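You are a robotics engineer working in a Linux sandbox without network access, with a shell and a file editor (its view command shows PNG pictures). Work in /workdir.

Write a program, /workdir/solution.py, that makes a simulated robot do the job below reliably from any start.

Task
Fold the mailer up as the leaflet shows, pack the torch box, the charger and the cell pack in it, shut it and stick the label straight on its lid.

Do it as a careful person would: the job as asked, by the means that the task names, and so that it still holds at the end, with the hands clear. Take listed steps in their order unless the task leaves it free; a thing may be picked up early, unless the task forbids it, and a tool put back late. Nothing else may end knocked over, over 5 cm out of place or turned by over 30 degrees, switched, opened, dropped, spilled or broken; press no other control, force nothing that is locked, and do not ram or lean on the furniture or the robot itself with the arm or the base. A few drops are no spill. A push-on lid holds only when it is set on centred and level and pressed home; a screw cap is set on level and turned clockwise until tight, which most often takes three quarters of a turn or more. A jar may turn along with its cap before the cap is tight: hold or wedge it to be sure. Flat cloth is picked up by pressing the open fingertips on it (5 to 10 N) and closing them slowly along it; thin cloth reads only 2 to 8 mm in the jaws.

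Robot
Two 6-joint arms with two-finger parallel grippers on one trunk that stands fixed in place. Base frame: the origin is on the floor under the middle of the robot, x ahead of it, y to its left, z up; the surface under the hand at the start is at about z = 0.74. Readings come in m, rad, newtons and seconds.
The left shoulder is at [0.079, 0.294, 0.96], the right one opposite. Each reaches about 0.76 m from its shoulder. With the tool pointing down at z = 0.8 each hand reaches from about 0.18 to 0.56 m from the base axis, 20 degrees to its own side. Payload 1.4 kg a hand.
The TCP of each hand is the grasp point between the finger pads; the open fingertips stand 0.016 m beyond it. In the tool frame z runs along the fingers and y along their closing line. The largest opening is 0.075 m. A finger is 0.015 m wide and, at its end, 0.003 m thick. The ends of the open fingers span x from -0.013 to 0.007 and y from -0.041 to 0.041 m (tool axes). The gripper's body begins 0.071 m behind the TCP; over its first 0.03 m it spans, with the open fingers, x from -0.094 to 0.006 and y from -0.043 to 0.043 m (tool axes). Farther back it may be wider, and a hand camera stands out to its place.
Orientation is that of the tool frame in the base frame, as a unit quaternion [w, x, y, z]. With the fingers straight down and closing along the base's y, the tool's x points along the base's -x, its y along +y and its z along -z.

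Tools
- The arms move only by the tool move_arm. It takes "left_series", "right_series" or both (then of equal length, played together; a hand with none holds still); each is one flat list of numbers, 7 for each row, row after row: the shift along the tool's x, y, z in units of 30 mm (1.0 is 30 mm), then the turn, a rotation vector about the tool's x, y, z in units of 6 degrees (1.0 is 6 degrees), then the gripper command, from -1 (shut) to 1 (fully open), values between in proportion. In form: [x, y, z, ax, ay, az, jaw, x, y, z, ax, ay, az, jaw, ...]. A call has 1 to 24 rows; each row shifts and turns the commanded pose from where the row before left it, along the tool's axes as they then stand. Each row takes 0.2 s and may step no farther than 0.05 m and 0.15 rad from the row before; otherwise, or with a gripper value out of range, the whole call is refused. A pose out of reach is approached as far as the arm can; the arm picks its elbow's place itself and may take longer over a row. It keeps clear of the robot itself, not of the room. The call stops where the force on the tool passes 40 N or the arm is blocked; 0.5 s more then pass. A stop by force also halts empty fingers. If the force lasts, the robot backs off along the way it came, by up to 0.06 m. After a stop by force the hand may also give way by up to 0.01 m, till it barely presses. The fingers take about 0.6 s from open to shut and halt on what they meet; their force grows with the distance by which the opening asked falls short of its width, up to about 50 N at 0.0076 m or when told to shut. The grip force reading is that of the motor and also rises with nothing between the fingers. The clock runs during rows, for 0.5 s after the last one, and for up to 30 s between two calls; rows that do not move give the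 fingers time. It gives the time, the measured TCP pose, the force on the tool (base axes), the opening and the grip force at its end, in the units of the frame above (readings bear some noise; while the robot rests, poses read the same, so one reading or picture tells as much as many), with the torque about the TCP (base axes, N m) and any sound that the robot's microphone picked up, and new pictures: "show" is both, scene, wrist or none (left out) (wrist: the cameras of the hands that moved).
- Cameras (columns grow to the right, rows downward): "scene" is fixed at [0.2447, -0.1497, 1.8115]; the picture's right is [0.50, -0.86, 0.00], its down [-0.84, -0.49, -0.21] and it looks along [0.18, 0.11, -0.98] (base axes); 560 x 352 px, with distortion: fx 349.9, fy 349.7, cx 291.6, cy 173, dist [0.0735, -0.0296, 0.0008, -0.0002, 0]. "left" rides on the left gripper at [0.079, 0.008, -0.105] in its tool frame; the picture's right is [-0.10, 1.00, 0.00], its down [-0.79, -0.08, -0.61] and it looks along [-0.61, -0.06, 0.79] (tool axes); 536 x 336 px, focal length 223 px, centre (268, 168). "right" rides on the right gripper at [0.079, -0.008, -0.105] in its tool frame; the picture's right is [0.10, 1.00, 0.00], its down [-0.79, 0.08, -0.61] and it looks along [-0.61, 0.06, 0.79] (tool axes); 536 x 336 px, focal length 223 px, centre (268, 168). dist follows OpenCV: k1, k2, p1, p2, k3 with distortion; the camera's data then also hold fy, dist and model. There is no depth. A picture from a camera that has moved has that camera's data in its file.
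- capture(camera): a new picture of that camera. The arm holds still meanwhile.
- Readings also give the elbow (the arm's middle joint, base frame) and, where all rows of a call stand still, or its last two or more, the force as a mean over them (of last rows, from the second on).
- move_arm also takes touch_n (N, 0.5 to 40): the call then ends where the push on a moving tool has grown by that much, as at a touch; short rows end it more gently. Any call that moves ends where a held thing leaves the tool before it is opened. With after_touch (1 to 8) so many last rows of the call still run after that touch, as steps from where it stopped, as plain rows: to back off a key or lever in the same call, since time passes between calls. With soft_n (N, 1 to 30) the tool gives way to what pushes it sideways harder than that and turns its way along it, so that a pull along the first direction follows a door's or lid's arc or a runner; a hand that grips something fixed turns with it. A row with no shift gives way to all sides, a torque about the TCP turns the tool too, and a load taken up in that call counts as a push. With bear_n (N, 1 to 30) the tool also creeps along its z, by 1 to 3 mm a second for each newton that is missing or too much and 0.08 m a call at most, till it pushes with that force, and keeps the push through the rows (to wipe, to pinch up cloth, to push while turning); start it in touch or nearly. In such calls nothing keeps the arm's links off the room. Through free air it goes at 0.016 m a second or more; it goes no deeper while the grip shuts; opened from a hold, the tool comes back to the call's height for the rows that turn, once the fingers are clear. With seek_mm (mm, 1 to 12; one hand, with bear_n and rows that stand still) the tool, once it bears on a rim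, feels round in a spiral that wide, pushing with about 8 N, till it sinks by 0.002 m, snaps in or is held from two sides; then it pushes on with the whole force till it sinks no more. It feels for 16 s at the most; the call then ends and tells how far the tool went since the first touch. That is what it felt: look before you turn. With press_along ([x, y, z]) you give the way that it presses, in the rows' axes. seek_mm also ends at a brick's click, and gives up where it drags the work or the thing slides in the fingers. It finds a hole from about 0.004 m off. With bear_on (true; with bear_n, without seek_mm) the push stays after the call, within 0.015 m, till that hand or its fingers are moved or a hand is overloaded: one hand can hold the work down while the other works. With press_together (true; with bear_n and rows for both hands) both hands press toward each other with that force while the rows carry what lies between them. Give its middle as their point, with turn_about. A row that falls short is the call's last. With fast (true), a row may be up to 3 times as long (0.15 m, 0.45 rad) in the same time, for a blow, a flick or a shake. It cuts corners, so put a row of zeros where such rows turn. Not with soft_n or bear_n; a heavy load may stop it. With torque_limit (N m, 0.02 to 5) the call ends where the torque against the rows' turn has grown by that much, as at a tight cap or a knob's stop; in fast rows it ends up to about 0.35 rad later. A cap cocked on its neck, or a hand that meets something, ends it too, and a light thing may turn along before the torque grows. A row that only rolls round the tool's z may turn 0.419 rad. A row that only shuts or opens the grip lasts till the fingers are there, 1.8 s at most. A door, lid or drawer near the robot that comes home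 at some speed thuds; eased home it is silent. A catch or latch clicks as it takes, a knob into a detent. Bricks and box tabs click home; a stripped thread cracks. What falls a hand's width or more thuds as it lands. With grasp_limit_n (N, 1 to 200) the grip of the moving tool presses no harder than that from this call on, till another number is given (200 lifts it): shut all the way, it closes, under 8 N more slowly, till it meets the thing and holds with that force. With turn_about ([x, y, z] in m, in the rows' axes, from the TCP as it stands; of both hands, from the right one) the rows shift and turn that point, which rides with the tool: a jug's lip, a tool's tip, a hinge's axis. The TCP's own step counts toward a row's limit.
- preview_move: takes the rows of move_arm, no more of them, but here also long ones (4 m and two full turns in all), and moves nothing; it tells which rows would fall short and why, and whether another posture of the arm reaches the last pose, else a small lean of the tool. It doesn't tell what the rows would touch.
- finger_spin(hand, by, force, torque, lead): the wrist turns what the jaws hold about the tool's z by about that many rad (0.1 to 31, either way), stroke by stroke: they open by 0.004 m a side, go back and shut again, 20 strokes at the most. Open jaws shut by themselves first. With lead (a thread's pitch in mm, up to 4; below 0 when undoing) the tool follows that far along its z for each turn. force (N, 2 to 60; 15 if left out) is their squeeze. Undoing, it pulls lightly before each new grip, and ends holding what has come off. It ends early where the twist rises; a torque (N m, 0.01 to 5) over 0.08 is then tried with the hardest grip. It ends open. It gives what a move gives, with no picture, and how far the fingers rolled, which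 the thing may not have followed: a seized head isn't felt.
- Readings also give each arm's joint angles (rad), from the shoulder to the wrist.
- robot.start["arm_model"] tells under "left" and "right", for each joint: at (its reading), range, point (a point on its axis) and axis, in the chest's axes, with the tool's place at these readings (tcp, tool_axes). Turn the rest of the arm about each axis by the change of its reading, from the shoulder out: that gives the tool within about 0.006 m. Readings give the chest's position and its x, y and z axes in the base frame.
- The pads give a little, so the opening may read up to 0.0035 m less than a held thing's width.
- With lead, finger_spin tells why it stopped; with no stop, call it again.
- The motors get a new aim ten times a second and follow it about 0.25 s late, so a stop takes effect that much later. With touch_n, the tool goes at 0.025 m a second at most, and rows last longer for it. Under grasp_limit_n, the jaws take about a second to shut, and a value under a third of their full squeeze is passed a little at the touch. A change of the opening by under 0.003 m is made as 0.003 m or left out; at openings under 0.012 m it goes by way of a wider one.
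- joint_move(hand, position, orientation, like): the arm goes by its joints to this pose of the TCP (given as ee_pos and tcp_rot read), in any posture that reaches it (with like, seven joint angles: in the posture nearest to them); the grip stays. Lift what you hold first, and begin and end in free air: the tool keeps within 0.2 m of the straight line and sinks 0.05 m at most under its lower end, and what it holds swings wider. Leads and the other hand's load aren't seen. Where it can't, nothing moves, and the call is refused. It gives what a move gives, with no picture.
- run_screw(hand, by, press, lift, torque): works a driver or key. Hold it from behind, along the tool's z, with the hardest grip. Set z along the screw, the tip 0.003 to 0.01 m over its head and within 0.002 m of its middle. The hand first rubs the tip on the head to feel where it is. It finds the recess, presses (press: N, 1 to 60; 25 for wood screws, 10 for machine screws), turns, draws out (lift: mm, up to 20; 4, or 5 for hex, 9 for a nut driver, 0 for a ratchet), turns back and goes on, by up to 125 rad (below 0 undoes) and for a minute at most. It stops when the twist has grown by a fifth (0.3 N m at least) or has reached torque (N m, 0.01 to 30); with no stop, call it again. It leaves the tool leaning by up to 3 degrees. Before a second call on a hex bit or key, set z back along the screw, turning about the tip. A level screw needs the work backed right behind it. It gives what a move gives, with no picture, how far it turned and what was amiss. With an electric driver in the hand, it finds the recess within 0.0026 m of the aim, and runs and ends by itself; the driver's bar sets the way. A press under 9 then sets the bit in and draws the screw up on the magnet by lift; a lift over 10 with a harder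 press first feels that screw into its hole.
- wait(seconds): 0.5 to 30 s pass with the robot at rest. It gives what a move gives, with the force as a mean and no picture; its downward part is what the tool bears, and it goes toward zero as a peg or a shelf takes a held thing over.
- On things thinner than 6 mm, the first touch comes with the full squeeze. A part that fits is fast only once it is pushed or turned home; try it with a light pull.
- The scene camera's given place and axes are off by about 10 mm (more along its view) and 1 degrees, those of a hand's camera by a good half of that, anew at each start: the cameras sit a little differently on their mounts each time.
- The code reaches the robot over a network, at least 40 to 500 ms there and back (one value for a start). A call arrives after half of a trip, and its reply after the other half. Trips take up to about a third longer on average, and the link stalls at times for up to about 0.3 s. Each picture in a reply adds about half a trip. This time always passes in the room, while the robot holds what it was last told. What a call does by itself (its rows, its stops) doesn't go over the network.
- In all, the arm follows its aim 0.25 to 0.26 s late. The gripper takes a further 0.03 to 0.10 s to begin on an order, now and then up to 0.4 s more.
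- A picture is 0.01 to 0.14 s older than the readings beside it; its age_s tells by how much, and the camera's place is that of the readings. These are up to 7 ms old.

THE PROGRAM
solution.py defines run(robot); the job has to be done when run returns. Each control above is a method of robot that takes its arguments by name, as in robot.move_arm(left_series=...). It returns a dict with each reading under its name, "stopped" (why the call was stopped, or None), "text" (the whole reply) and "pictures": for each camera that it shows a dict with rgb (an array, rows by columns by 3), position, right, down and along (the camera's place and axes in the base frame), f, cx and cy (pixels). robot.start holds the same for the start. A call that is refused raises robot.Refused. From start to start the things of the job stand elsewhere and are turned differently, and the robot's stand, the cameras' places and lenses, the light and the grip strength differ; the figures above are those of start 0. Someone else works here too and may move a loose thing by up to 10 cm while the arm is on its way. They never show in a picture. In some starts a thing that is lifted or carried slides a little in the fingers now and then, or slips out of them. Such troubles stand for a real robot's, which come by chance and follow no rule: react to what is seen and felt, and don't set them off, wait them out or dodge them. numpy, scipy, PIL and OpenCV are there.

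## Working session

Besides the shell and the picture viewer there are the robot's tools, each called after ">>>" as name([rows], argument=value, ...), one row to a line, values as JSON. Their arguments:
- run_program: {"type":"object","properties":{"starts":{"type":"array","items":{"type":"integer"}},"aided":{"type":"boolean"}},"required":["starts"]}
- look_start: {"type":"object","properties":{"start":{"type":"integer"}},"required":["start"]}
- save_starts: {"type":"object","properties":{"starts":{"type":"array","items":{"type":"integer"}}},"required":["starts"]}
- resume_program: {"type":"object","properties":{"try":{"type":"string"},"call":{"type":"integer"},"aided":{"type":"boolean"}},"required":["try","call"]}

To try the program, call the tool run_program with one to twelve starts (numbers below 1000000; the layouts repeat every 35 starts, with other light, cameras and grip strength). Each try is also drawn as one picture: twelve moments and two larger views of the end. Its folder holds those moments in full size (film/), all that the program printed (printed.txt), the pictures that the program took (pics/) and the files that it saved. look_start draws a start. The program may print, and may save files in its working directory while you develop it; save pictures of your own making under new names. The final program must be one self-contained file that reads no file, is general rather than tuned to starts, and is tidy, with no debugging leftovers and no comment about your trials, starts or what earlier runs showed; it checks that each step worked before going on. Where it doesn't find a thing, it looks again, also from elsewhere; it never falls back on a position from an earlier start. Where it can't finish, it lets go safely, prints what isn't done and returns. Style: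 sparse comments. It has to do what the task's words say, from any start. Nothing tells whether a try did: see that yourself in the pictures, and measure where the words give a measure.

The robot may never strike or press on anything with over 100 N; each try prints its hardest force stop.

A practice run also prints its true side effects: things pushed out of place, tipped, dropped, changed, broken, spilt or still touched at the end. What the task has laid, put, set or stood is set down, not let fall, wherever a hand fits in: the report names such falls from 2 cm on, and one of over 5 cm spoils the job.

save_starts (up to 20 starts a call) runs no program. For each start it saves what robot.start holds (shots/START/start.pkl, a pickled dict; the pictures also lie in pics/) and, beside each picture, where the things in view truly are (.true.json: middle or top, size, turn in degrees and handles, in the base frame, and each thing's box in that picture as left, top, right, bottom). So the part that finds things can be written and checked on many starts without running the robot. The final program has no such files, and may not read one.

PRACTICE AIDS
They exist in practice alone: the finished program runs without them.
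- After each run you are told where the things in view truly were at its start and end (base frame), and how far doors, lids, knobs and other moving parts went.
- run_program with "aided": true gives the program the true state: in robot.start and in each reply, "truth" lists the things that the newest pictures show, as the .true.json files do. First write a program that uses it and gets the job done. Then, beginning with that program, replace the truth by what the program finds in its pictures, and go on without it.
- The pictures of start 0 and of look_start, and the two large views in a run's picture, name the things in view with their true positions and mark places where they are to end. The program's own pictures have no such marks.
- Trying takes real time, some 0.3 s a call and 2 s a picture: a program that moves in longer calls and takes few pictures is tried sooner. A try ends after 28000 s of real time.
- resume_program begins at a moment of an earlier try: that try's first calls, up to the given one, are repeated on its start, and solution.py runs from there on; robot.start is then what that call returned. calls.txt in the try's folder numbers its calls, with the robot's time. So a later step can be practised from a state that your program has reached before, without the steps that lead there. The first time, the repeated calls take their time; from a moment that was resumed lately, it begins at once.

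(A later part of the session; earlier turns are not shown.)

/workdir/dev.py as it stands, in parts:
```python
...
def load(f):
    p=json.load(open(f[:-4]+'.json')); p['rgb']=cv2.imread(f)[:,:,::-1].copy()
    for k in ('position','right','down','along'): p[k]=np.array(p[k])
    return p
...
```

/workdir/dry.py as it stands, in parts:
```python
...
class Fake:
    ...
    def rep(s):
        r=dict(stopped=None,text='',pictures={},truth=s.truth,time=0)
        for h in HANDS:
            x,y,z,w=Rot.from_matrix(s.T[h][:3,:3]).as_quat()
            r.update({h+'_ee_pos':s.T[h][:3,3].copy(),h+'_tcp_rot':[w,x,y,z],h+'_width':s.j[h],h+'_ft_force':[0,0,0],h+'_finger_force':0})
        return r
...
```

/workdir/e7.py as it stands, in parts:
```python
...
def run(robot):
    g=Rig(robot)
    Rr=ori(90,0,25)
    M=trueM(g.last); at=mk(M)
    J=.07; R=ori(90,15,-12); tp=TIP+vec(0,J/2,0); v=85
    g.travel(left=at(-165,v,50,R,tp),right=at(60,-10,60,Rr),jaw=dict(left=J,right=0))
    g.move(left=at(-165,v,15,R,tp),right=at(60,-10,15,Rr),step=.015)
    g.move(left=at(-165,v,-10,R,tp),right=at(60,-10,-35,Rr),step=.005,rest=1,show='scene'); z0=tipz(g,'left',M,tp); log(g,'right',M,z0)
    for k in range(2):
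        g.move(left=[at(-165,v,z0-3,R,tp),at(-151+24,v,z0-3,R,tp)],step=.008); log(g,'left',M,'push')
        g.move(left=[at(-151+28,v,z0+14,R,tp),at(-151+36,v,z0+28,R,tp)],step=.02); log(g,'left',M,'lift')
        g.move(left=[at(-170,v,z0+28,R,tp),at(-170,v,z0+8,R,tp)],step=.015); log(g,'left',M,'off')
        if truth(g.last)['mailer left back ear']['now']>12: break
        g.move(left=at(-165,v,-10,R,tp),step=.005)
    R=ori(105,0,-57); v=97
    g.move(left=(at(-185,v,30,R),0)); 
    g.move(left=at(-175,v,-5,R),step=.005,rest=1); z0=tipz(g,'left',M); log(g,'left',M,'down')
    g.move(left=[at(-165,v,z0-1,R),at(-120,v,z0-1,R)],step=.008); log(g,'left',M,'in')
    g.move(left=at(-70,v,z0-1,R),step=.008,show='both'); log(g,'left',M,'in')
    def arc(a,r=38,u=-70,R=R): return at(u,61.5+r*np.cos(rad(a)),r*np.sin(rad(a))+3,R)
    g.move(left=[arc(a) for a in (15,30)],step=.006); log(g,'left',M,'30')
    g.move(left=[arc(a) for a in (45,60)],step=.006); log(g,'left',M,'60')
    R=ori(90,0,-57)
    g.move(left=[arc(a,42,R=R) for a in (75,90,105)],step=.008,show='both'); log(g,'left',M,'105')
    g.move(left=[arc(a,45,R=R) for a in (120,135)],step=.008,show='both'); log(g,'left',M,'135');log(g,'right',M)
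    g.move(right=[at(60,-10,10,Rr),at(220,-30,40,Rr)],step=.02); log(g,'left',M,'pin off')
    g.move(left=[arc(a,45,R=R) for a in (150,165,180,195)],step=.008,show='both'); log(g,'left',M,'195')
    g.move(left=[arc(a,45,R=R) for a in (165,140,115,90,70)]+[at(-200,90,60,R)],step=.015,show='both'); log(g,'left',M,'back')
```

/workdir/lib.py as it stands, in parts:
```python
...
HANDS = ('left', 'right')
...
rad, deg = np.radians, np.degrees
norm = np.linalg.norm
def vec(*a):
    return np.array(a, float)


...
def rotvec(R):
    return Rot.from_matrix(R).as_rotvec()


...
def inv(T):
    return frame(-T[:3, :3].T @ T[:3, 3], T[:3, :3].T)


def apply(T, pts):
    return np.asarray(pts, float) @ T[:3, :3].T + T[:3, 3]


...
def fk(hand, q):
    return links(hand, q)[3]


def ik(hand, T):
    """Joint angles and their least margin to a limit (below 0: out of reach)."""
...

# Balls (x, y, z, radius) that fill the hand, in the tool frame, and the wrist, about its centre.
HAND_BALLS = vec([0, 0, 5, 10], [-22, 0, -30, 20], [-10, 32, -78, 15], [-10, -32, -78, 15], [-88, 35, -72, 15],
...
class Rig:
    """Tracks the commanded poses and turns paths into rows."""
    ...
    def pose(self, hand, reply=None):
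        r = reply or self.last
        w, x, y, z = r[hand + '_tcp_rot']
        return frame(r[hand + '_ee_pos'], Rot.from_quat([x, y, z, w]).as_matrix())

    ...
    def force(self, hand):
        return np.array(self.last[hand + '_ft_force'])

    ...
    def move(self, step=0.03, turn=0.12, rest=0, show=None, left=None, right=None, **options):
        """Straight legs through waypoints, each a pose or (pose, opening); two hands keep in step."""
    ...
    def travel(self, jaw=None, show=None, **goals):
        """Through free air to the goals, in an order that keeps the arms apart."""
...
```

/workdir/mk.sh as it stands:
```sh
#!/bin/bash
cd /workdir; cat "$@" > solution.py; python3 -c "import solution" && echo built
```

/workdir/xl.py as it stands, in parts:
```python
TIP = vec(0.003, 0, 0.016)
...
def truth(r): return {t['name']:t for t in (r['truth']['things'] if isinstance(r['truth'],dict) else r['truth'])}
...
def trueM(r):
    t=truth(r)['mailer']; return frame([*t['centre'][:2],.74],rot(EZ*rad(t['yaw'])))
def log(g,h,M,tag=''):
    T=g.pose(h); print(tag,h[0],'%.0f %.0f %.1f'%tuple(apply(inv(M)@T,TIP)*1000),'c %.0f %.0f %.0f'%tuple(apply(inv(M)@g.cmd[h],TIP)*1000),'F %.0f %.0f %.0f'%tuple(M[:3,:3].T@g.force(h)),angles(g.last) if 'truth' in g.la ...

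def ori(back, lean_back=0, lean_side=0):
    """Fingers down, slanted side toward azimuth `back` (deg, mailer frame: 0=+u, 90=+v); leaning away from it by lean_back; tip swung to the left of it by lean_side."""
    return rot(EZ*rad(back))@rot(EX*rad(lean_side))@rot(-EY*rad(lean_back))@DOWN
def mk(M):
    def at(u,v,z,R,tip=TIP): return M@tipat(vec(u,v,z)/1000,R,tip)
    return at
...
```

>>> resume_program(try="020_start1", call=8, aided=true)

```text
start 1: the program ran to its end; ended at 67 s after 22 calls; force stops 0; side effects: sp mailer left back ear is still touched; picture: runs/027_start1/film.png
truly, at the start (base frame, m): mailer middle [0.411, 0.055, 0.741], turned -83.0 degrees; torch box middle [0.312, 0.351, 0.753], turned 141.0 degrees; mailer inside top [0.415, 0.055, 0.743], turned -83.0 degrees; charger middle [0.607, 0.314, 0.751], turned 164.0 degrees; cell pack middle [0.317, -0.252, 0.752], turned -79.0 degrees; label middle [0.479, -0.366, 0.815], turned -77.0 degrees; mailer right front ear middle [0.334, -0.078, 0.741], turned to -0.0 degrees (shut 90.0, open 0.0); mailer right wall top middle [0.43, -0.109, 0.741], turned to 0.0 degrees (shut 90.0, open 0.0); mailer right inner wall middle [0.434, -0.143, 0.741], turned to 0.0 degrees (shut 90.0, open 0.0); mailer right outer wall middle [0.426, -0.075, 0.741], turned to 0.0 degrees (shut 90.0, open 0.0); mailer left front ear middle [0.306, 0.166, 0.741], turned to -0.0 degrees (shut 90.0, open 0.0); mailer front wall middle [0.319, 0.044, 0.741], turned to 0.0 degrees (shut 90.0, open 0.0); mailer left outer wall middle [0.396, 0.184, 0.741], turned to 0.0 degrees (shut 90.0, open 0.0); mailer left wall top middle [0.392, 0.218, 0.741], turned to 0.0 degrees (shut 90.0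, open 0.0); mailer left inner wall middle [0.388, 0.252, 0.741], turned to 0.0 degrees (shut 90.0, open 0.0); mailer right back ear middle [0.517, -0.056, 0.741], turned to 0.0 degrees (shut 90.0, open 0.0)
truly, at the end (base frame, m): mailer middle [0.388, 0.085, 0.779], turned -95.0 degrees; torch box middle [0.312, 0.351, 0.753], turned 141.0 degrees; mailer inside top [0.392, 0.084, 0.78], turned -95.0 degrees; charger middle [0.607, 0.314, 0.751], turned 164.0 degrees; label middle [0.479, -0.366, 0.815], turned -77.0 degrees; mailer left back ear middle [0.491, 0.194, 0.799], turned to 20.5 degrees (shut 90.0, open 0.0); mailer left wall top middle [0.403, 0.247, 0.804], turned to 0.0 degrees (shut 90.0, open 0.0); mailer left outer wall middle [0.4, 0.213, 0.799], turned to -0.2 degrees (shut 90.0, open 0.0); mailer left inner wall middle [0.406, 0.281, 0.809], turned to 0.0 degrees (shut 90.0, open 0.0); mailer left lid wing middle [0.582, 0.178, 0.781], turned to 0.1 degrees (shut 90.0, open 0.0); mailer right inner wall middle [0.37, -0.111, 0.75], turned to 0.2 degrees (shut 90.0, open 0.0); mailer right wall top middle [0.373, -0.078, 0.755], turned to 0.3 degrees (shut 90.0, open 0.0); mailer back wall middle [0.481, 0.077, 0.772], turned to -1.2 degrees (shut 90.0, open 0.0); mailer right outer wall middle [0.376, -0.043, 0.76], turned to 0.1 degrees (shut 90.0, open 0.0); mailer left front ear middle [0.308, 0.213, 0.805], turned to 0.0 degrees (shut 90.0, open 0.0); mailer lid middle [0.571, 0.07, 0.764], turned to 0.9 degrees (shut 90.0, open 0.0)
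truly, parts that move: mailer right front ear turns from 90 (shut) to 0 (open) degrees: -0 at the start, -0 to 3.2 on the way, 1.2 at the end; mailer right wall top turns from 90 (shut) to 0 (open) degrees: 0 at the start, 0 to 0.3 on the way, 0.3 at the end; mailer right inner wall turns from 90 (shut) to 0 (open) degrees: 0 at the start, 0 to 0.2 on the way, 0.2 at the end; mailer right outer wall turns from 90 (shut) to 0 (open) degrees: 0 at the start, 0 to 3.3 on the way, 0.1 at the end; mailer left front ear turns from 90 (shut) to 0 (open) degrees: -0 at the start, -0 to -0 on the way, 0 at the end; mailer front wall turns from 90 (shut) to 0 (open) degrees: 0 at the start, 0 to 1.8 on the way, 1.1 at the end; mailer left outer wall turns from 90 (shut) to 0 (open) degrees: 0 at the start, -0.2 to 0.4 on the way, -0.2 at the end; mailer left wall top turns from 90 (shut) to 0 (open) degrees: 0 at the start, 0 to 0 on the way, 0 at the end
3.3422978120028897 r 56 -7 2.5 c 60 -10 -35 F 5 -3 13  |395 15 741 y-88 t0
push l -111 90 10.0 c -93 85 8 F -5 -2 2  |395 15 741 y-88 t0
lift l -106 90 31.1 c -81 85 39 F -3 2 -1 eLB=21 |395 15 741 y-88 t0
off l -132 90 25.6 c -136 85 19 F 1 0 1 eLB=5 |395 15 741 y-88 t0
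push l -110 90 10.3 c -93 85 8 F -4 -2 2 eLB=4 |395 15 741 y-88 t0
lift l -104 90 33.7 c -81 85 39 F -5 -3 -0 eLB=29 |395 15 741 y-88 t0
off l -133 90 25.7 c -136 85 19 F -0 -0 1 eLB=10 |395 15 741 y-88 t0
down l -165 98 14.0 c -175 97 -5 F -1 -4 4 Ro=1 F=2 eRF=1 eLB=21 eRB=1 |410 38 743 y-86 t2
in l -135 119 24.0 c -120 97 13 F -9 2 3 Ro=1 F=1 eRF=1 eLB=30 eRB=1 |419 25 742 y-91 t0
in l -101 140 29.2 c -70 97 13 F -15 3 4 Ro=1 F=1 eRF=1 eLB=34 eRB=1 |425 9 741 y-98 t0
30 l -100 140 31.6 c -70 94 22 F -11 4 1 Ro=1 F=1 eRF=1 eLB=36 eRB=1 |426 9 742 y-98 t0
60 l -101 134 35.9 c -70 80 36 F -8 7 -2 Ro=1 F=1 eRF=1 eLB=40 eRB=1 |422 8 742 y-96 t0
105 l -100 110 34.7 c -70 51 44 F -8 10 -0 F=1 eRF=1 eLB=43 eRB=1 |405 4 741 y-95 t0
135 l -100 99 35.4 c -70 30 35 F -8 8 1 F=1 B=2 eRF=1 eLB=44 eRB=1 |399 2 741 y-93 t0
 r 59 -7 2.6 c 60 -10 -35 F 5 -2 12 F=1 B=2 eRF=1 eLB=44 eRB=1 |399 2 741 y-93 t0
pin off l -70 49 41.7 c -70 30 35 F -0 2 0 B=-1 eLB=28 eRB=1 wR=2 |341 -35 758 y-96 t4
195 l -62 30 17.2 c -70 18 -9 F -2 -3 6 B=-1 eLB=23 eRB=1 wR=1 |321 -45 747 y-97 t2
back l -195 96 63.1 c -200 90 60 F 1 -2 0 B=-1 lid=1 eLB=20 |388 85 779 y-95 t10
```

```bash
cd /workdir && python - <<'E'
s=open('e7.py').read()
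a=s.index("    for k in range(2):"); b=s.index("    g.move(left=at(-175,v,-5,R)")
s=s[:a]+'''    for k in range(2):
        g.move(left=[at(-165,v,z0-3,R,tp),at(-151+24,v,z0-3,R,tp)],step=.008); log(g,'left',M,'push')
        g.move(left=[at(-151+28,v,z0+15,R,tp),at(-151+34,v,z0+30,R,tp),at(-151+44,v,z0+45,R,tp)],step=.02); log(g,'left',M,'lift')
        g.move(left=[at(-170,v,z0+45,R,tp),at(-170,v,z0+8,R,tp)],step=.015); log(g,'left',M,'off')
        if truth(g.last)['mailer left back ear']['now']>12: break
        g.move(left=at(-165,v,-10,R,tp),step=.005)
    g.move(left=[at(-175,v,50,R,tp),at(-230,v,50,R,tp)])
    R=ori(105,0,-57); v=97
    g.move(left=(at(-185,v,30,R),0)); 
'''+s[b:]
open('e7.py','w').write(s)
E
./mk.sh lib.py xl.py e7.py && python dry.py .394 .013 -88
```

```text
built
calls 23
```

>>> resume_program(try="020_start1", call=8, aided=true)

```text
start 1: the program ran to its end; ended at 60 s after 18 calls; force stops 0; side effects: none; picture: runs/028_start1/film.png
truly, at the start (base frame, m): mailer middle [0.411, 0.055, 0.741], turned -83.0 degrees; torch box middle [0.312, 0.351, 0.753], turned 141.0 degrees; mailer inside top [0.415, 0.055, 0.743], turned -83.0 degrees; charger middle [0.607, 0.314, 0.751], turned 164.0 degrees; cell pack middle [0.317, -0.252, 0.752], turned -79.0 degrees; label middle [0.479, -0.366, 0.815], turned -77.0 degrees; mailer right front ear middle [0.334, -0.078, 0.741], turned to -0.0 degrees (shut 90.0, open 0.0); mailer right wall top middle [0.43, -0.109, 0.741], turned to 0.0 degrees (shut 90.0, open 0.0); mailer right inner wall middle [0.434, -0.143, 0.741], turned to 0.0 degrees (shut 90.0, open 0.0); mailer right outer wall middle [0.426, -0.075, 0.741], turned to 0.0 degrees (shut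 90.0, open 0.0); mailer left front ear middle [0.306, 0.166, 0.741], turned to -0.0 degrees (shut 90.0, open 0.0); mailer front wall middle [0.319, 0.044, 0.741], turned to 0.0 degrees (shut 90.0, open 0.0); mailer left outer wall middle [0.396, 0.184, 0.741], turned to 0.0 degrees (shut 90.0, open 0.0); mailer left wall top middle [0.392, 0.218, 0.741], turned to 0.0 degrees (shut 90.0, open 0.0); mailer left inner wall middle [0.388, 0.252, 0.741], turned to 0.0 degrees (shut 90.0, open 0.0); mailer right back ear middle [0.517, -0.056, 0.741], turned to 0.0 degrees (shut 90.0, open 0.0)
truly, at the end (base frame, m): mailer middle [0.404, 0.003, 0.741], turned -93.0 degrees; torch box middle [0.312, 0.351, 0.753], turned 141.0 degrees; mailer inside top [0.408, 0.003, 0.743], turned -93.0 degrees; charger middle [0.607, 0.314, 0.751], turned 164.0 degrees; cell pack middle [0.317, -0.252, 0.752], turned -79.0 degrees; label middle [0.479, -0.366, 0.815], turned -77.0 degrees; mailer right inner wall middle [0.392, -0.195, 0.742], turned to 0.0 degrees (shut 90.0, open 0.0); mailer right wall top middle [0.394, -0.161, 0.742], turned to 0.0 degrees (shut 90.0, open 0.0); mailer right outer wall middle [0.396, -0.126, 0.742], turned to 0.5 degrees (shut 90.0, open 0.0); mailer left inner wall middle [0.416, 0.202, 0.742], turned to -0.1 degrees (shut 90.0, open 0.0); mailer left wall top middle [0.414, 0.168, 0.742], turned to -0.1 degrees (shut 90.0, open 0.0); mailer left back ear middle [0.502, 0.116, 0.757], turned to 33.2 degrees (shut 90.0, open 0.0); mailer right front ear middle [0.305, -0.113, 0.742], turned to 1.1 degrees (shut 90.0, open 0.0); mailer left outer wall middle [0.412, 0.133, 0.742], turned to 0.3 degrees (shut 90.0, open 0.0); mailer right back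 ear middle [0.488, -0.124, 0.742], turned to 1.2 degrees (shut 90.0, open 0.0); mailer left lid wing middle [0.596, 0.103, 0.742], turned to 0.0 degrees (shut 90.0, open 0.0)
truly, parts that move: mailer right front ear turns from 90 (shut) to 0 (open) degrees: -0 at the start, -0 to 6.2 on the way, 1.1 at the end; mailer right wall top turns from 90 (shut) to 0 (open) degrees: 0 at the start, 0 to 0 on the way, 0 at the end; mailer right inner wall turns from 90 (shut) to 0 (open) degrees: 0 at the start, 0 to 0 on the way, 0 at the end; mailer right outer wall turns from 90 (shut) to 0 (open) degrees: 0 at the start, 0 to 6.6 on the way, 0.5 at the end; mailer left front ear turns from 90 (shut) to 0 (open) degrees: -0 at the start, -0 to -0 on the way, 0 at the end; mailer front wall turns from 90 (shut) to 0 (open) degrees: 0 at the start, 0 to 0 on the way, 0 at the end; mailer left outer wall turns from 90 (shut) to 0 (open) degrees: 0 at the start, 0 to 0.7 on the way, 0.3 at the end; mailer left wall top turns from 90 (shut) to 0 (open) degrees: 0 at the start, -0.1 to 0 on the way, -0.1 at the end
3.3024572038659885 r 57 -7 2.5 c 60 -10 -35 F 6 -3 14  |395 14 741 y-88 t0
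push l -111 90 10.5 c -93 85 8 F -5 -1 2  |395 14 741 y-88 t0
lift l -91 90 54.3 c -73 85 56 F -5 -4 1 eLB=50 |395 14 741 y-88 t0
off l -132 89 24.2 c -136 85 19 F -0 -1 1 eLB=21 |395 14 741 y-88 t0
down l -172 102 1.0 c -175 97 -5 F -0 -1 2 eLB=21 |395 14 741 y-88 t0
in l -120 100 -1.0 c -120 97 0 F -1 2 -1 eLB=27 |395 15 741 y-88 t0
in l -88 106 0.6 c -70 97 0 F -9 0 4 B=2 eLB=49 |398 15 741 y-90 t0
30 l -86 110 6.5 c -70 94 22 F -5 4 -6 Ro=1 B=4 eRF=1 eLB=53 |400 15 743 y-91 t1
60 l -88 99 18.3 c -70 80 36 F -3 4 -4 Ro=4 B=5 eRF=3 eLB=51 eRB=3 |400 14 748 y-91 t4
105 l -88 73 24.6 c -70 51 44 F -5 7 -5 Ro=7 B=2 eRF=6 eLB=49 eRB=6 |399 14 753 y-90 t7
135 l -71 34 26.8 c -70 30 35 F -1 1 -2 Lo=1 Ro=1 eRF=1 eLB=84 eRB=1 |399 15 741 y-90 t0
 r 56 -6 2.6 c 60 -10 -35 F 5 -1 12 Lo=1 Ro=1 eRF=1 eLB=84 eRB=1 |399 15 741 y-90 t0
pin off l -69 32 29.3 c -70 30 35 F -0 2 -2 eRF=1 eLB=42 |403 9 742 y-92 t0
195 l -66 24 -0.4 c -70 18 -9 F 0 -1 2 eRF=1 eLB=32 |404 3 741 y-93 t0
back l -195 97 64.3 c -200 90 60 F 2 -4 1 eRF=1 eLB=33 eRB=1 |404 3 741 y-93 t0
```

```bash
cd /workdir
python - <<'E'
s=open('e7.py').read()
s=s.replace("Rr=ori(90,0,25)","Rr=ori(180,0,-38)").replace("at(60,-10,60,Rr)","at(20,-35,60,Rr)").replace("at(60,-10,15,Rr)","at(20,-35,15,Rr)").replace("at(60,-10,-35,Rr)","at(20,-45,-45,Rr)")
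a=s.index("    def arc(")
s=s[:a]+'''    def arc(a,r=45,u=-70,R=R): return at(u,61.5+r*np.cos(rad(a)),r*np.sin(rad(a))+3,R)
    g.move(left=[arc(a) for a in (15,30)],step=.01); log(g,'left',M,'30')
    g.move(left=[arc(a) for a in (45,60)],step=.01); log(g,'left',M,'60')
    R=ori(90,0,-57)
    g.move(left=[arc(a,R=R) for a in (75,90,105)],step=.01,show='both'); log(g,'left',M,'105')
    g.move(left=[arc(a,R=R) for a in (120,135)],step=.01,show='both'); log(g,'left',M,'135');log(g,'right',M)
    g.move(left=[arc(a,R=R) for a in (150,165)],step=.01,show='both'); log(g,'left',M,'165')
    g.move(left=[arc(a,R=R) for a in (180,195)],step=.01,show='both'); log(g,'left',M,'195')
    g.move(left=[arc(a,R=R) for a in (165,140,115,90,70)]+[at(-200,90,60,R)],step=.015,show='both'); log(g,'left',M,'back')
'''
s=s.replace("R=ori(105,0,-57); v=97","R=ori(105,0,-57); v=100")
open('e7.py','w').write(s)
E
./mk.sh lib.py xl.py e7.py && python dry.py .394 .013 -88
```

```text
built
calls 23
```

>>> resume_program(try="020_start1", call=8, aided=true)

```text
start 1: the program ran to its end; ended at 60 s after 18 calls; force stops 0; side effects: sp mailer is still touched; picture: runs/029_start1/film.png
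truly, at the start (base frame, m): mailer middle [0.411, 0.055, 0.741], turned -83.0 degrees; torch box middle [0.312, 0.351, 0.753], turned 141.0 degrees; mailer inside top [0.415, 0.055, 0.743], turned -83.0 degrees; charger middle [0.607, 0.314, 0.751], turned 164.0 degrees; cell pack middle [0.317, -0.252, 0.752], turned -79.0 degrees; label middle [0.479, -0.366, 0.815], turned -77.0 degrees; mailer right front ear middle [0.334, -0.078, 0.741], turned to -0.0 degrees (shut 90.0, open 0.0); mailer right wall top middle [0.43, -0.109, 0.741], turned to 0.0 degrees (shut 90.0, open 0.0); mailer right inner wall middle [0.434, -0.143, 0.741], turned to 0.0 degrees (shut 90.0, open 0.0); mailer right outer wall middle [0.426, -0.075, 0.741], turned to 0.0 degrees (shut 90.0, open 0.0); mailer left front ear middle [0.306, 0.166, 0.741], turned to -0.0 degrees (shut 90.0, open 0.0); mailer front wall middle [0.319, 0.044, 0.741], turned to 0.0 degrees (shut 90.0, open 0.0); mailer left outer wall middle [0.396, 0.184, 0.741], turned to 0.0 degrees (shut 90.0, open 0.0); mailer left wall top middle [0.392, 0.218, 0.741], turned to 0.0 degrees (shut 90.0, open 0.0); mailer left inner wall middle [0.388, 0.252, 0.741], turned to 0.0 degrees (shut 90.0, open 0.0); mailer right back ear middle [0.517, -0.056, 0.741], turned to 0.0 degrees (shut 90.0, open 0.0)
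truly, at the end (base frame, m): mailer middle [0.413, 0.009, 0.741], turned -94.0 degrees; torch box middle [0.312, 0.351, 0.753], turned 141.0 degrees; mailer inside top [0.417, 0.009, 0.743], turned -94.0 degrees; charger middle [0.607, 0.314, 0.751], turned 164.0 degrees; cell pack middle [0.317, -0.252, 0.752], turned -79.0 degrees; label middle [0.479, -0.366, 0.815], turned -77.0 degrees; mailer front wall middle [0.321, 0.016, 0.742], turned to 0.1 degrees (shut 90.0, open 0.0); mailer left inner wall middle [0.428, 0.208, 0.742], turned to -0.0 degrees (shut 90.0, open 0.0); mailer right outer wall middle [0.403, -0.12, 0.742], turned to 0.0 degrees (shut 90.0, open 0.0); mailer right front ear middle [0.312, -0.106, 0.742], turned to 0.0 degrees (shut 90.0, open 0.0); mailer left wall top middle [0.426, 0.174, 0.742], turned to -0.0 degrees (shut 90.0, open 0.0); mailer back wall middle [0.506, 0.002, 0.741], turned to -0.0 degrees (shut 90.0, open 0.0); mailer left back ear middle [0.513, 0.115, 0.762], turned to 47.2 degrees (shut 90.0, open 0.0); mailer left outer wall middle [0.423, 0.139, 0.742], turned to 0.0 degrees (shut 90.0, open 0.0); mailer right wall top middle [0.4, -0.155, 0.742], turned to 0.0 degrees (shut 90.0, open 0.0); mailer left front ear middle [0.331, 0.138, 0.742], turned to 0.0 degrees (shut 90.0, open 0.0)
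truly, parts that move: mailer right front ear turns from 90 (shut) to 0 (open) degrees: -0 at the start, -0 to -0 on the way, 0 at the end; mailer right wall top turns from 90 (shut) to 0 (open) degrees: 0 at the start, 0 to 0 on the way, 0 at the end; mailer right inner wall turns from 90 (shut) to 0 (open) degrees: 0 at the start, 0 to 0 on the way, 0 at the end; mailer right outer wall turns from 90 (shut) to 0 (open) degrees: 0 at the start, 0 to 0 on the way, 0 at the end; mailer left front ear turns from 90 (shut) to 0 (open) degrees: -0 at the start, -0 to -0 on the way, 0 at the end; mailer front wall turns from 90 (shut) to 0 (open) degrees: 0 at the start, 0 to 0.1 on the way, 0.1 at the end; mailer left outer wall turns from 90 (shut) to 0 (open) degrees: 0 at the start, 0 to 0 on the way, 0 at the end; mailer left wall top turns from 90 (shut) to 0 (open) degrees: 0 at the start, 0 to 0 on the way, -0 at the end
2.9818418847936954 r 12 -21 10.1 c 20 -45 -45 F 2 -4 15  |406 17 741 y-88 t0
push l -113 90 10.3 c -93 85 7 F -4 -1 3  |406 17 741 y-88 t0
lift l -93 90 54.2 c -73 85 55 F -4 -3 2 eLB=50 |406 17 741 y-88 t0
off l -132 88 24.6 c -136 85 18 F -1 -0 1 eLB=22 |406 17 741 y-88 t0
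down l -173 105 2.3 c -175 100 -5 F -0 -1 0 eLB=22 |406 17 741 y-88 t0
in l -124 104 1.2 c -120 100 1 F -4 1 -0 eLB=24 |406 17 741 y-88 t0
in l -79 112 0.6 c -70 100 1 F -3 0 1 eLB=51 |411 10 741 y-93 t0
30 l -82 109 8.1 c -70 100 25 F -1 3 -4 B=2 eLB=52 |413 9 741 y-94 t0
60 l -74 90 37.7 c -70 84 42 F -2 1 -2 eLB=92 |413 9 741 y-94 t0
105 l -70 53 46.7 c -70 50 46 F -0 3 -1 eLB=47 |413 9 741 y-94 t0
135 l -69 33 36.2 c -70 30 35 F 0 3 -2 eLB=47 |413 9 741 y-94 t0
 r 13 -14 9.9 c 20 -45 -45 F 3 -4 14 eLB=47 |413 9 741 y-94 t0
165 l -68 24 20.5 c -70 18 15 F 0 1 1 eLB=47 |413 9 741 y-94 t0
195 l -67 22 -0.8 c -70 18 -9 F -1 -3 3 eLB=47 |413 9 741 y-94 t0
back l -196 96 65.5 c -200 90 60 F 1 -2 1 eLB=47 |413 9 741 y-94 t0
```

```bash
cd /workdir && cat > e8.py <<'E'

import pickle
def run(robot):
    g=Rig(robot); D=[]
    M=trueM(g.last); at=mk(M)
    def rec(tag):
        for h in HANDS: D.append((h,g.cmd[h].copy(),g.pose(h),g.force(h),np.array(g.last[h+'_torque'])))
        log(g,'right',M,tag+' dR %s'%np.round(deg(rotvec(g.pose('right')[:3,:3]@g.cmd['right'][:3,:3].T))))
    for Rr,Rl in ((ori(90,0,0),ori(90,0,0)),(ori(180,0,-38),ori(90,25,0)),(ori(90,0,35),ori(90,0,-45))):
        g.travel(left=at(-170,0,50,Rl),right=at(20,-20,50,Rr),jaw=0); rec('air')
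        g.move(left=at(-170,0,12,Rl),right=at(20,-20,12,Rr),step=.015); rec('air')
        for z in (-10,-25,-45):
            g.move(left=at(-170,0,z,Rl),right=at(20,-20,z,Rr),step=.005,rest=2); rec(str(z))
        g.move(left=at(-170,-20,-45,Rl),right=at(20,0,-45,Rr),step=.005,rest=2,show='both'); rec('side')
        g.move(left=at(-170,0,50,Rl),right=at(20,-20,50,Rr),step=.015); rec('air')
    pickle.dump(D,open('D.pkl','wb'))
E
./mk.sh lib.py xl.py e8.py && sed -i "s/h+'_finger_force':0/h+'_finger_force':0,h+'_torque':[0,0,0]/" dry.py && python dry.py .394 .013 -88; rm -f D.pkl
```

```text
built
calls 21
```

>>> resume_program(try="020_start1", call=8, aided=true)

```text
start 1: the program ran to its end; ended at 65 s after 21 calls; force stops 2, the hardest at 47 N; side effects: none; picture: runs/030_start1/film.png
truly, at the start (base frame, m): mailer middle [0.411, 0.055, 0.741], turned -83.0 degrees; torch box middle [0.312, 0.351, 0.753], turned 141.0 degrees; mailer inside top [0.415, 0.055, 0.743], turned -83.0 degrees; charger middle [0.607, 0.314, 0.751], turned 164.0 degrees; cell pack middle [0.317, -0.252, 0.752], turned -79.0 degrees; label middle [0.479, -0.366, 0.815], turned -77.0 degrees; mailer right front ear middle [0.334, -0.078, 0.741], turned to -0.0 degrees (shut 90.0, open 0.0); mailer right wall top middle [0.43, -0.109, 0.741], turned to 0.0 degrees (shut 90.0, open 0.0); mailer right inner wall middle [0.434, -0.143, 0.741], turned to 0.0 degrees (shut 90.0, open 0.0); mailer right outer wall middle [0.426, -0.075, 0.741], turned to 0.0 degrees (shut 90.0, open 0.0); mailer left front ear middle [0.306, 0.166, 0.741], turned to -0.0 degrees (shut 90.0, open 0.0); mailer front wall middle [0.319, 0.044, 0.741], turned to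 0.0 degrees (shut 90.0, open 0.0); mailer left outer wall middle [0.396, 0.184, 0.741], turned to 0.0 degrees (shut 90.0, open 0.0); mailer left wall top middle [0.392, 0.218, 0.741], turned to 0.0 degrees (shut 90.0, open 0.0); mailer left inner wall middle [0.388, 0.252, 0.741], turned to 0.0 degrees (shut 90.0, open 0.0); mailer right back ear middle [0.517, -0.056, 0.741], turned to 0.0 degrees (shut 90.0, open 0.0)
truly, at the end (base frame, m): mailer middle [0.393, 0.016, 0.742], turned -85.0 degrees; torch box middle [0.312, 0.351, 0.753], turned 141.0 degrees; mailer inside top [0.397, 0.016, 0.743], turned -85.0 degrees; charger middle [0.607, 0.314, 0.751], turned 164.0 degrees; cell pack middle [0.317, -0.252, 0.752], turned -79.0 degrees; label middle [0.479, -0.366, 0.815], turned -77.0 degrees; mailer left wall top middle [0.379, 0.18, 0.742], turned to -1.0 degrees (shut 90.0, open 0.0); mailer left inner wall middle [0.377, 0.214, 0.742], turned to 0.5 degrees (shut 90.0, open 0.0); mailer left outer wall middle [0.382, 0.146, 0.742], turned to 0.3 degrees (shut 90.0, open 0.0); mailer front wall middle [0.301, 0.008, 0.742], turned to 1.1 degrees (shut 90.0, open 0.0); mailer left back ear middle [0.474, 0.146, 0.742], turned to 0.1 degrees (shut 90.0, open 0.0); mailer right outer wall middle [0.404, -0.114, 0.742], turned to 0.5 degrees (shut 90.0, open 0.0); mailer back wall middle [0.486, 0.024, 0.742], turned to -0.1 degrees (shut 90.0, open 0.0); mailer right front ear middle [0.312, -0.114, 0.743], turned to 1.1 degrees (shut 90.0, open 0.0); mailer left front ear middle [0.292, 0.13, 0.742], turned to -0.1 degrees (shut 90.0, open 0.0); mailer right wall top middle [0.406, -0.148, 0.742], turned to 0.4 degrees (shut 90.0, open 0.0)
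truly, parts that move: mailer right front ear turns from 90 (shut) to 0 (open) degrees: -0 at the start, -0 to 1.1 on the way, 1.1 at the end; mailer right wall top turns from 90 (shut) to 0 (open) degrees: 0 at the start, 0 to 0.4 on the way, 0.4 at the end; mailer right inner wall turns from 90 (shut) to 0 (open) degrees: 0 at the start, 0 to 0 on the way, 0 at the end; mailer right outer wall turns from 90 (shut) to 0 (open) degrees: 0 at the start, 0 to 0.5 on the way, 0.5 at the end; mailer left front ear turns from 90 (shut) to 0 (open) degrees: -0 at the start, -0.1 to -0 on the way, -0.1 at the end; mailer front wall turns from 90 (shut) to 0 (open) degrees: 0 at the start, 0 to 1.1 on the way, 1.1 at the end; mailer left outer wall turns from 90 (shut) to 0 (open) degrees: 0 at the start, 0 to 0.3 on the way, 0.3 at the end; mailer left wall top turns from 90 (shut) to 0 (open) degrees: 0 at the start, -1 to 0 on the way, -1 at the end
air dR [ 0. -1.  0.] r 20 -16 56.8 c 20 -20 50 F 1 -3 0  |394 13 742 y-88 t0
air dR [ 0. -1.  0.] r 20 -16 20.0 c 20 -20 12 F 2 -4 2  |394 13 742 y-88 t0
-10 dR [ 0. -1. -0.] r 19 -16 4.0 c 20 -20 -10 F 0 1 3  |394 13 741 y-88 t0
-25 dR [ 0. -1. -0.] r 19 -16 2.6 c 20 -20 -25 F 1 -1 8  |394 13 741 y-88 t0
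-45 dR [ 0. -0. -0.] r 19 -16 0.8 c 20 -20 -45 F 2 -1 16  |394 13 741 y-88 t0
side dR [-1.  3.  0.] r 22 -13 0.5 c 20 0 -45 F 2 -5 15  |394 13 741 y-88 t0
air dR [ 1.  1. -0.] r 19 -20 52.1 c 20 -20 50 F -0 2 -1  |394 13 742 y-88 t0
air dR [ 0.  0. -0.] r 20 -21 52.0 c 20 -20 50 F -2 1 -1  |394 13 742 y-88 t0
air dR [ 1. -0. -0.] r 19 -19 19.1 c 20 -20 12 F 1 -1 1  |394 13 742 y-88 t0
-10 dR [-0. -2. -0.] r 19 -16 12.0 c 20 -20 -10 F 2 -5 7  |394 13 741 y-88 t0
-25 dR [-1. -4. -1.] r 18 -13 10.8 c 20 -20 -25 F 3 -5 12  |395 13 741 y-87 t0
   ! stopped in row 4 (left hand): the force on the tool passed its limit at 44 N (the readings are from after the stop); the commanded pose is now the measured one
-45 dR [0. 0. 0.] r 19 -7 16.4 c 19 -7 16 F -1 0 -0  |398 13 742 y-87 t0
   ! stopped in row 10 (left hand): the force on the tool passed its limit at 47 N (the readings are from after the stop); the commanded pose is now the measured one
side dR [0. 0. 0.] r 20 3 16.4 c 20 3 16 F -1 0 -1  |399 13 742 y-87 t0
air dR [2. 1. 1.] r 14 -20 42.5 c 20 -20 50 F -0 0 -2  |399 13 742 y-87 t0
air dR [2. 1. 1.] r 14 -21 46.2 c 20 -20 50 F 0 -0 -2  |398 13 742 y-87 t0
air dR [2. 1. 1.] r 14 -20 10.1 c 20 -20 12 F 1 -0 1  |398 13 742 y-87 t0
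-10 dR [4. 2. 1.] r 12 -21 5.6 c 20 -20 -10 F 4 -2 8  |398 13 741 y-87 t0
-25 dR [6. 4. 0.] r 10 -21 3.9 c 20 -20 -25 F 6 -3 12  |399 13 741 y-87 t0
-45 dR [9. 6. 0.] r 7 -22 2.5 c 20 -20 -45 F 11 -3 20  |399 13 741 y-87 t0
side dR [11.  5.  2.] r -11 -5 3.3 c 20 -0 -45 F 2 -2 12  |399 13 741 y-87 t0
air dR [3. 2. 1.] r 13 -21 43.7 c 20 -20 50 F 0 2 -1 Lt=-1 F=1 eRF=1 |393 16 742 y-85 t0
```

```bash
cd /workdir && ls runs/030_start1 && cat > fitk.py <<'E'
import pickle
from lib import *
np.set_printoptions(precision=3,suppress=True,linewidth=170)
D=pickle.load(open('runs/030_start1/D.pkl','rb'))
def jac(h,q):
    T=fk(h,q); J=[]
    for i in range(6):
        U=fk(h,q+np.eye(6)[i]*1e-5); J.append(np.r_[U[:3,3]-T[:3,3],rotvec(U[:3,:3]@T[:3,:3].T)]/1e-5)
    return np.array(J).T
X=[];Y=[]
for h,C,P,F,Tq in D:
    qc,q=ik(h,C)[0],ik(h,P)[0]
    if norm(qc-q)<.002: continue
    tau=jac(h,q).T@np.r_[F,Tq]; X.append(q-qc);Y.append(tau)
    print(h[0],q-qc,tau,F)
X,Y=np.array(X),np.array(Y)
for i in range(6):
    k=np.polyfit(X[:,i],Y[:,i],1); print(i,k,np.std(Y[:,i]-np.polyval(k,X[:,i])))
E
python fitk.py | tail -32
```

```text
D.pkl
calls.txt
film
film.png
pics
printed.txt
solution.py
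l [ 0.001  0.009 -0.01   0.001 -0.013  0.007] [-0.134  0.669  1.664  1.068 -0.027  0.093] [-4.5  1.3  0. ]
r [-0.006 -0.002 -0.002  0.003  0.022 -0.005] [-0.291  0.175 -0.31  -0.453 -0.052 -0.002] [ 1.6  0.5 -1.1]
l [ 0.006  0.009 -0.015  0.011 -0.019  0.006] [ 0.024 -0.09  -0.341 -0.174 -0.009  0.017] [ 1.  -0.2  0. ]
r [ 0.001 -0.004 -0.006  0.014 -0.001  0.009] [ 0.273  0.007 -0.556 -0.358  0.208 -0.03 ] [ 1.   1.8 -0.8]
l [ 0.001 -0.004 -0.023  0.019 -0.016  0.   ] [ 0.07  -0.509 -0.178  0.058  0.017 -0.01 ] [-0.4  0.3  2. ]
r [-0.    -0.018 -0.001  0.01  -0.003  0.003] [ 0.061 -0.182  0.292  0.242 -0.113 -0.02 ] [-1.1 -0.9  1.2]
l [ 0.002 -0.049 -0.024  0.063 -0.018  0.003] [ 0.145 -4.092 -1.169  0.35   0.122  0.062] [-4.3  2.  15.7]
r [ 0.006 -0.049 -0.002  0.037 -0.036 -0.001] [ 0.909 -2.13  -0.069  0.368 -0.465 -0.038] [-4.7 -1.7  7.3]
l [ 0.001 -0.098 -0.027  0.116 -0.016  0.003] [ 0.144 -7.848 -1.773  0.905  0.215  0.13 ] [-9.8  4.  30.8]
r [ 0.015 -0.072 -0.007  0.058 -0.078 -0.005] [ 0.669 -3.758 -0.587  0.379 -1.133 -0.22 ] [-5.  -2.8 12.1]
l [-0.003  0.025  0.017 -0.046  0.003 -0.   ] [0.14  0.387 0.354 0.088 0.092 0.039] [-0.1  0.5 -1.2]
r [-0.004  0.01   0.008 -0.039  0.035 -0.003] [ 0.092  0.583  0.19  -0.018  0.143 -0.017] [ 0.3  0.5 -1.7]
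l [-0.003  0.013  0.018 -0.051 -0.008 -0.014] [-0.901  0.122  0.814  0.502 -0.245 -0.06 ] [-2.6 -1.9  0.9]
r [-0.     0.028 -0.009 -0.02   0.045 -0.006] [-0.026  0.818  0.478  0.007 -0.188 -0.135] [-0.1 -0.3 -2.2]
l [-0.004  0.018  0.007 -0.036 -0.008 -0.009] [-0.666 -0.344  0.543  0.573 -0.465 -0.159] [-2.  -1.3  2.7]
r [-0.002  0.028 -0.018 -0.012  0.047 -0.003] [-0.153 -0.126  0.072  0.101  0.039  0.029] [-0.2 -0.6  0.6]
l [ 0.002 -0.009  0.006 -0.004 -0.035 -0.016] [ 0.133 -1.232  0.192  0.569 -0.447 -0.095] [-2.2  1.1  5.3]
r [-0.005 -0.009 -0.022  0.031  0.072  0.005] [-0.922 -2.716 -0.516  0.42   0.596  0.084] [-1.4 -4.1  8.4]
l [ 0.013 -0.02   0.003  0.026 -0.088 -0.026] [ 1.201 -3.068 -0.317  0.882 -1.023 -0.17 ] [-2.7  4.6 11.5]
r [-0.018 -0.025 -0.03   0.061  0.12   0.012] [-1.237 -3.927 -0.583  0.725  1.084  0.156] [-2.4 -6.1 12.5]
l [ 0.03  -0.042 -0.003  0.087 -0.144 -0.035] [ 2.312 -4.448 -0.083  1.541 -1.53  -0.301] [-4.9  8.6 17.5]
r [-0.03  -0.051 -0.033  0.09   0.186  0.022] [-2.615 -6.175 -0.918  1.047  1.675  0.211] [ -3.  -11.   19.5]
l [ 0.033 -0.036 -0.03   0.031 -0.157 -0.051] [ 3.78  -5.235 -2.281  0.401 -1.268 -0.428] [ 1.5 11.  16.3]
r [ 0.003 -0.033 -0.041  0.039  0.211  0.036] [-0.083 -4.483 -1.34   0.376  1.684  0.378] [-2.2 -2.4 12.4]
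l [-0.001  0.02   0.024 -0.052 -0.029 -0.011] [-0.296  0.713  0.728  0.156  0.053  0.085] [-1.5 -0.4 -1.7]
r [-0.002  0.044 -0.018 -0.023  0.057  0.004] [-0.721  0.158 -0.436 -0.365 -0.308 -0.038] [ 2.3 -0.2 -1.2]
0 [87.987  0.021] 0.3502304958935024
1 [63.302 -0.709] 1.1555039637147573
2 [49.784  0.2  ] 0.7397675554507906
3 [7.158 0.264] 0.4025163649652448
4 [ 8.481 -0.044] 0.25598155603106
5 [ 8.293 -0.01 ] 0.06820135781904203
```

```bash
cd /workdir
python - <<'E'
s=open('lib.py').read()
s=s.replace('''# Balls (x, y, z''','''STIFF = vec(80, 80, 80, 10, 10, 10)


def forcing(hand, T, force, point):
    """The command under which the soft arm rests at T while `point` (tool frame) pushes with `force`."""
    q = ik(hand, T)[0]
    J = np.array([apply(fk(hand, q + d), point) - apply(fk(hand, q), point) for d in np.eye(6) * 1e-4]) / 1e-4
    return fk(hand, q + J @ force / STIFF) @ inv(fk(hand, q)) @ T


# Balls (x, y, z''')
open('lib.py','w').write(s)
E
cat >> xl.py <<'E'
def tipz(g,h,M,tp=TIP): return apply(inv(M)@g.pose(h),tp)[2]*1000
def mkf(M):
    at=mk(M)
    def fat(h,u,v,z,R,F,tip=TIP): return forcing(h,at(u,v,z,R,tip),M[:3,:3]@vec(*F),tip)
    return at,fat
E
cat > e9.py <<'E'

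def run(robot):
    g=Rig(robot); L,Rh=HANDS
    Rr=ori(90,0,20)
    M=trueM(g.last); at,fat=mkf(M)
    J=.07; R=ori(90,28,-12); tp=TIP+vec(0,J/2,0); v=198; e=-140
    g.travel(left=at(e-14,v,50,R,tp),right=at(55,-20,60,Rr),jaw=dict(left=J,right=0))
    g.move(left=at(e-14,v,15,R,tp),right=at(55,-20,15,Rr),step=.015)
    g.move(left=fat(L,e-14,v,2,R,(0,0,-5),tp),right=fat(Rh,55,-20,3,Rr,(0,0,-20)),step=.005,rest=1,show='scene'); z0=tipz(g,L,M,tp); log(g,Rh,M,z0)
    for k in range(2):
        g.move(left=[fat(L,e-14,v,z0,R,(0,0,-1.5),tp),fat(L,e,v,z0,R,(7,0,-1.5),tp)],step=.008); log(g,L,M,'push')
        g.move(left=[fat(L,e+du,v+dv,z0+z,R,(7,0,1),tp) for du,dv,z in ((2,0,20),(8,-2,40),(18,-5,60))],step=.03,show='both'); log(g,L,M,'lift')
        g.move(left=[at(e-20,v,z0+60,R,tp),at(e-20,v,z0+8,R,tp)],step=.015); log(g,L,M,'off')
        t=truth(g.last)
        if t['mailer left lid wing']['now']>8: break
        g.move(left=fat(L,e-14,v,2,R,(0,0,-5),tp),step=.005)
    g.move(left=[at(e-25,v,50,R,tp),at(e-80,v-20,50,R,tp)])
    R=ori(90,20,-55); r=135
    g.move(left=(at(e-30,61.5+r,30,R),0)); 
    g.move(left=fat(L,e-25,61.5+r,2,R,(0,0,-4)),step=.005,rest=1); z0=tipz(g,L,M); log(g,L,M,'down')
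    g.move(left=[at(e-20,61.5+r,z0-1,R),at(e+45,61.5+r,z0-1,R)],step=.008,show='both'); log(g,L,M,'in')
    def arc(a): return at(e+45,61.5+r*np.cos(rad(a)),r*np.sin(rad(a))+3,ori(90,20*max(0,1-a/60),-55))
    for A in ((10,20,30),(45,60),(75,90,105),(120,)):
        g.move(left=[arc(a) for a in A],step=.015,show='both'); log(g,L,M,A[-1])
    g.move(right=[at(55,-20,12,Rr),at(230,-30,40,Rr)],step=.02); log(g,L,M,'pin off')
    for A in ((135,150),(165,),(180,)):
        g.move(left=[arc(a) for a in A],step=.015,show='both'); log(g,L,M,A[-1])
    g.move(left=[arc(a) for a in (165,140,115,90,70)]+[at(-220,90,130,R)],step=.02,show='both'); log(g,L,M,'back')
E
./mk.sh lib.py xl.py e9.py && python dry.py .394 .013 -88
```

```text
built
calls 24
```

>>> resume_program(try="020_start1", call=8, aided=true)

```text
start 1: the program ran to its end; ended at 83 s after 24 calls; force stops 0; side effects: none; picture: runs/031_start1/film.png
truly, at the start (base frame, m): mailer middle [0.411, 0.055, 0.741], turned -83.0 degrees; torch box middle [0.312, 0.351, 0.753], turned 141.0 degrees; mailer inside top [0.415, 0.055, 0.743], turned -83.0 degrees; charger middle [0.607, 0.314, 0.751], turned 164.0 degrees; cell pack middle [0.317, -0.252, 0.752], turned -79.0 degrees; label middle [0.479, -0.366, 0.815], turned -77.0 degrees; mailer right front ear middle [0.334, -0.078, 0.741], turned to -0.0 degrees (shut 90.0, open 0.0); mailer right wall top middle [0.43, -0.109, 0.741], turned to 0.0 degrees (shut 90.0, open 0.0); mailer right inner wall middle [0.434, -0.143, 0.741], turned to 0.0 degrees (shut 90.0, open 0.0); mailer right outer wall middle [0.426, -0.075, 0.741], turned to 0.0 degrees (shut 90.0, open 0.0); mailer left front ear middle [0.306, 0.166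, 0.741], turned to -0.0 degrees (shut 90.0, open 0.0); mailer front wall middle [0.319, 0.044, 0.741], turned to 0.0 degrees (shut 90.0, open 0.0); mailer left outer wall middle [0.396, 0.184, 0.741], turned to 0.0 degrees (shut 90.0, open 0.0); mailer left wall top middle [0.392, 0.218, 0.741], turned to 0.0 degrees (shut 90.0, open 0.0); mailer left inner wall middle [0.388, 0.252, 0.741], turned to 0.0 degrees (shut 90.0, open 0.0); mailer right back ear middle [0.517, -0.056, 0.741], turned to 0.0 degrees (shut 90.0, open 0.0)
truly, at the end (base frame, m): mailer middle [0.401, 0.009, 0.742], turned -92.0 degrees; torch box middle [0.312, 0.351, 0.753], turned 141.0 degrees; mailer inside top [0.405, 0.009, 0.743], turned -92.0 degrees; charger middle [0.612, 0.273, 0.751], turned 163.0 degrees; cell pack middle [0.317, -0.252, 0.752], turned -79.0 degrees; label middle [0.479, -0.366, 0.815], turned -77.0 degrees; mailer right inner wall middle [0.393, -0.19, 0.742], turned to 0.0 degrees (shut 90.0, open 0.0); mailer right wall top middle [0.395, -0.156, 0.742], turned to 0.0 degrees (shut 90.0, open 0.0); mailer right outer wall middle [0.396, -0.121, 0.742], turned to 0.0 degrees (shut 90.0, open 0.0); mailer right front ear middle [0.305, -0.109, 0.742], turned to 0.0 degrees (shut 90.0, open 0.0); mailer left inner wall middle [0.409, 0.208, 0.741], turned to -0.0 degrees (shut 90.0, open 0.0); mailer right back ear middle [0.488, -0.117, 0.742], turned to 0.0 degrees (shut 90.0, open 0.0); mailer left wall top middle [0.408, 0.174, 0.741], turned to 0.0 degrees (shut 90.0, open 0.0); mailer left back ear middle [0.498, 0.128, 0.742], turned to 0.0 degrees (shut 90.0, open 0.0); mailer left outer wall middle [0.406, 0.139, 0.741], turned to -0.0 degrees (shut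 90.0, open 0.0); label feeder middle [0.514, -0.358, 0.777], turned -77.0 degrees
truly, parts that move: mailer right front ear turns from 90 (shut) to 0 (open) degrees: -0 at the start, -0 to -0 on the way, 0 at the end; mailer right wall top turns from 90 (shut) to 0 (open) degrees: 0 at the start, 0 to 0 on the way, 0 at the end; mailer right inner wall turns from 90 (shut) to 0 (open) degrees: 0 at the start, 0 to 0 on the way, 0 at the end; mailer right outer wall turns from 90 (shut) to 0 (open) degrees: 0 at the start, 0 to 0 on the way, 0 at the end; mailer left front ear turns from 90 (shut) to 0 (open) degrees: -0 at the start, -0 to -0 on the way, 0 at the end; mailer front wall turns from 90 (shut) to 0 (open) degrees: 0 at the start, 0 to 0 on the way, 0 at the end; mailer left outer wall turns from 90 (shut) to 0 (open) degrees: 0 at the start, 0 to 0 on the way, -0 at the end; mailer left wall top turns from 90 (shut) to 0 (open) degrees: 0 at the start, 0 to 0 on the way, 0 at the end
6.541745162716352 r 65 -25 0.7 c 98 -45 -49 F -0 -0 17  |394 13 741 y-88 t0
push l -54 191 26.5 c -57 189 21 F -1 -4 -0  |401 10 741 y-92 t0
lift l -34 194 92.9 c -35 193 95 F -0 -3 -1  |401 10 741 y-92 t0
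off l -120 202 28.8 c -126 198 22 F 0 -0 0  |401 10 741 y-92 t0
push l -55 188 24.0 c -57 189 21 F -1 -4 1  |401 10 741 y-92 t0
lift l -32 195 92.8 c -35 193 95 F 0 2 -0  |401 10 741 y-92 t0
off l -120 200 27.2 c -126 198 22 F -1 -1 0  |401 10 741 y-92 t0
down l -165 193 -2.3 c -171 187 -22 F 1 -6 7  |401 10 741 y-92 t0
in l -93 203 5.5 c -95 197 -3 F -1 2 0  |401 9 741 y-92 t0
30 l -92 180 69.6 c -95 178 70 F -0 -7 1  |401 9 741 y-92 t0
60 l -93 133 119.0 c -95 129 120 F -1 5 -1  |401 9 741 y-92 t0
105 l -93 29 134.5 c -95 27 133 F -0 2 -1  |401 9 741 y-92 t0
120 l -92 -3 122.2 c -95 -6 120 F -0 2 -1  |401 9 741 y-92 t0
pin off l -92 -3 122.0 c -95 -6 120 F -1 1 0  |401 9 742 y-92 t0
150 l -91 -52 77.4 c -95 -55 70 F -0 1 1  |401 9 742 y-92 t0
165 l -91 -64 43.8 c -95 -69 38 F -0 -1 0  |401 9 742 y-92 t0
180 l -90 -70 8.7 c -95 -74 3 F -0 1 1  |401 9 742 y-92 t0
back l -216 92 129.4 c -220 90 130 F -2 3 0  |401 9 742 y-92 t0
```

```bash
cd /workdir && python - <<'E'
s=open('e9.py').read()
s=s.replace("g.move(left=fat(L,e-14,v,2,R,(0,0,-5),tp),right=fat(Rh,55,-20,3,Rr,(0,0,-20)),step=.005,rest=1,show='scene'); z0=tipz(g,L,M,tp); log(g,Rh,M,z0)",
 "g.move(left=at(e-14,v,-6,R,tp),right=at(55,-20,-8,Rr),step=.005,rest=1); z0=tipz(g,L,M,tp)\n    g.move(right=forcing(Rh,g.pose(Rh),vec(0,0,-20),TIP),step=.01,show='scene'); log(g,Rh,M,z0)")
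s=s.replace("[fat(L,e-14,v,z0,R,(0,0,-1.5),tp),fat(L,e,v,z0,R,(7,0,-1.5),tp)]","[at(e-14,v,z0-3,R,tp),at(e+26,v,z0-3,R,tp)]")
s=s.replace("[fat(L,e+du,v+dv,z0+z,R,(7,0,1),tp) for du,dv,z in ((2,0,20),(8,-2,40),(18,-5,60))]","[at(e+26+du,v+dv,z0+z,R,tp) for du,dv,z in ((3,0,18),(8,-2,38),(18,-5,60))]")
s=s.replace("g.move(left=fat(L,e-14,v,2,R,(0,0,-5),tp),step=.005)","g.move(left=at(e-14,v,-6,R,tp),step=.005)")
s=s.replace("if t['mailer left lid wing']['now']>8: break","if t.get('mailer left lid wing',{'now':99})['now']>8: break")
s=s.replace("fat(L,e-25,61.5+r,2,R,(0,0,-4))","at(e-25,61.5+r,-8,R)").replace("at(e-80,v-20,50,R,tp)","at(e-60,v-20,70,R,tp)")
open('e9.py','w').write(s)
E
./mk.sh lib.py xl.py e9.py && python dry.py .394 .013 -88
```

```text
built
calls 25
```

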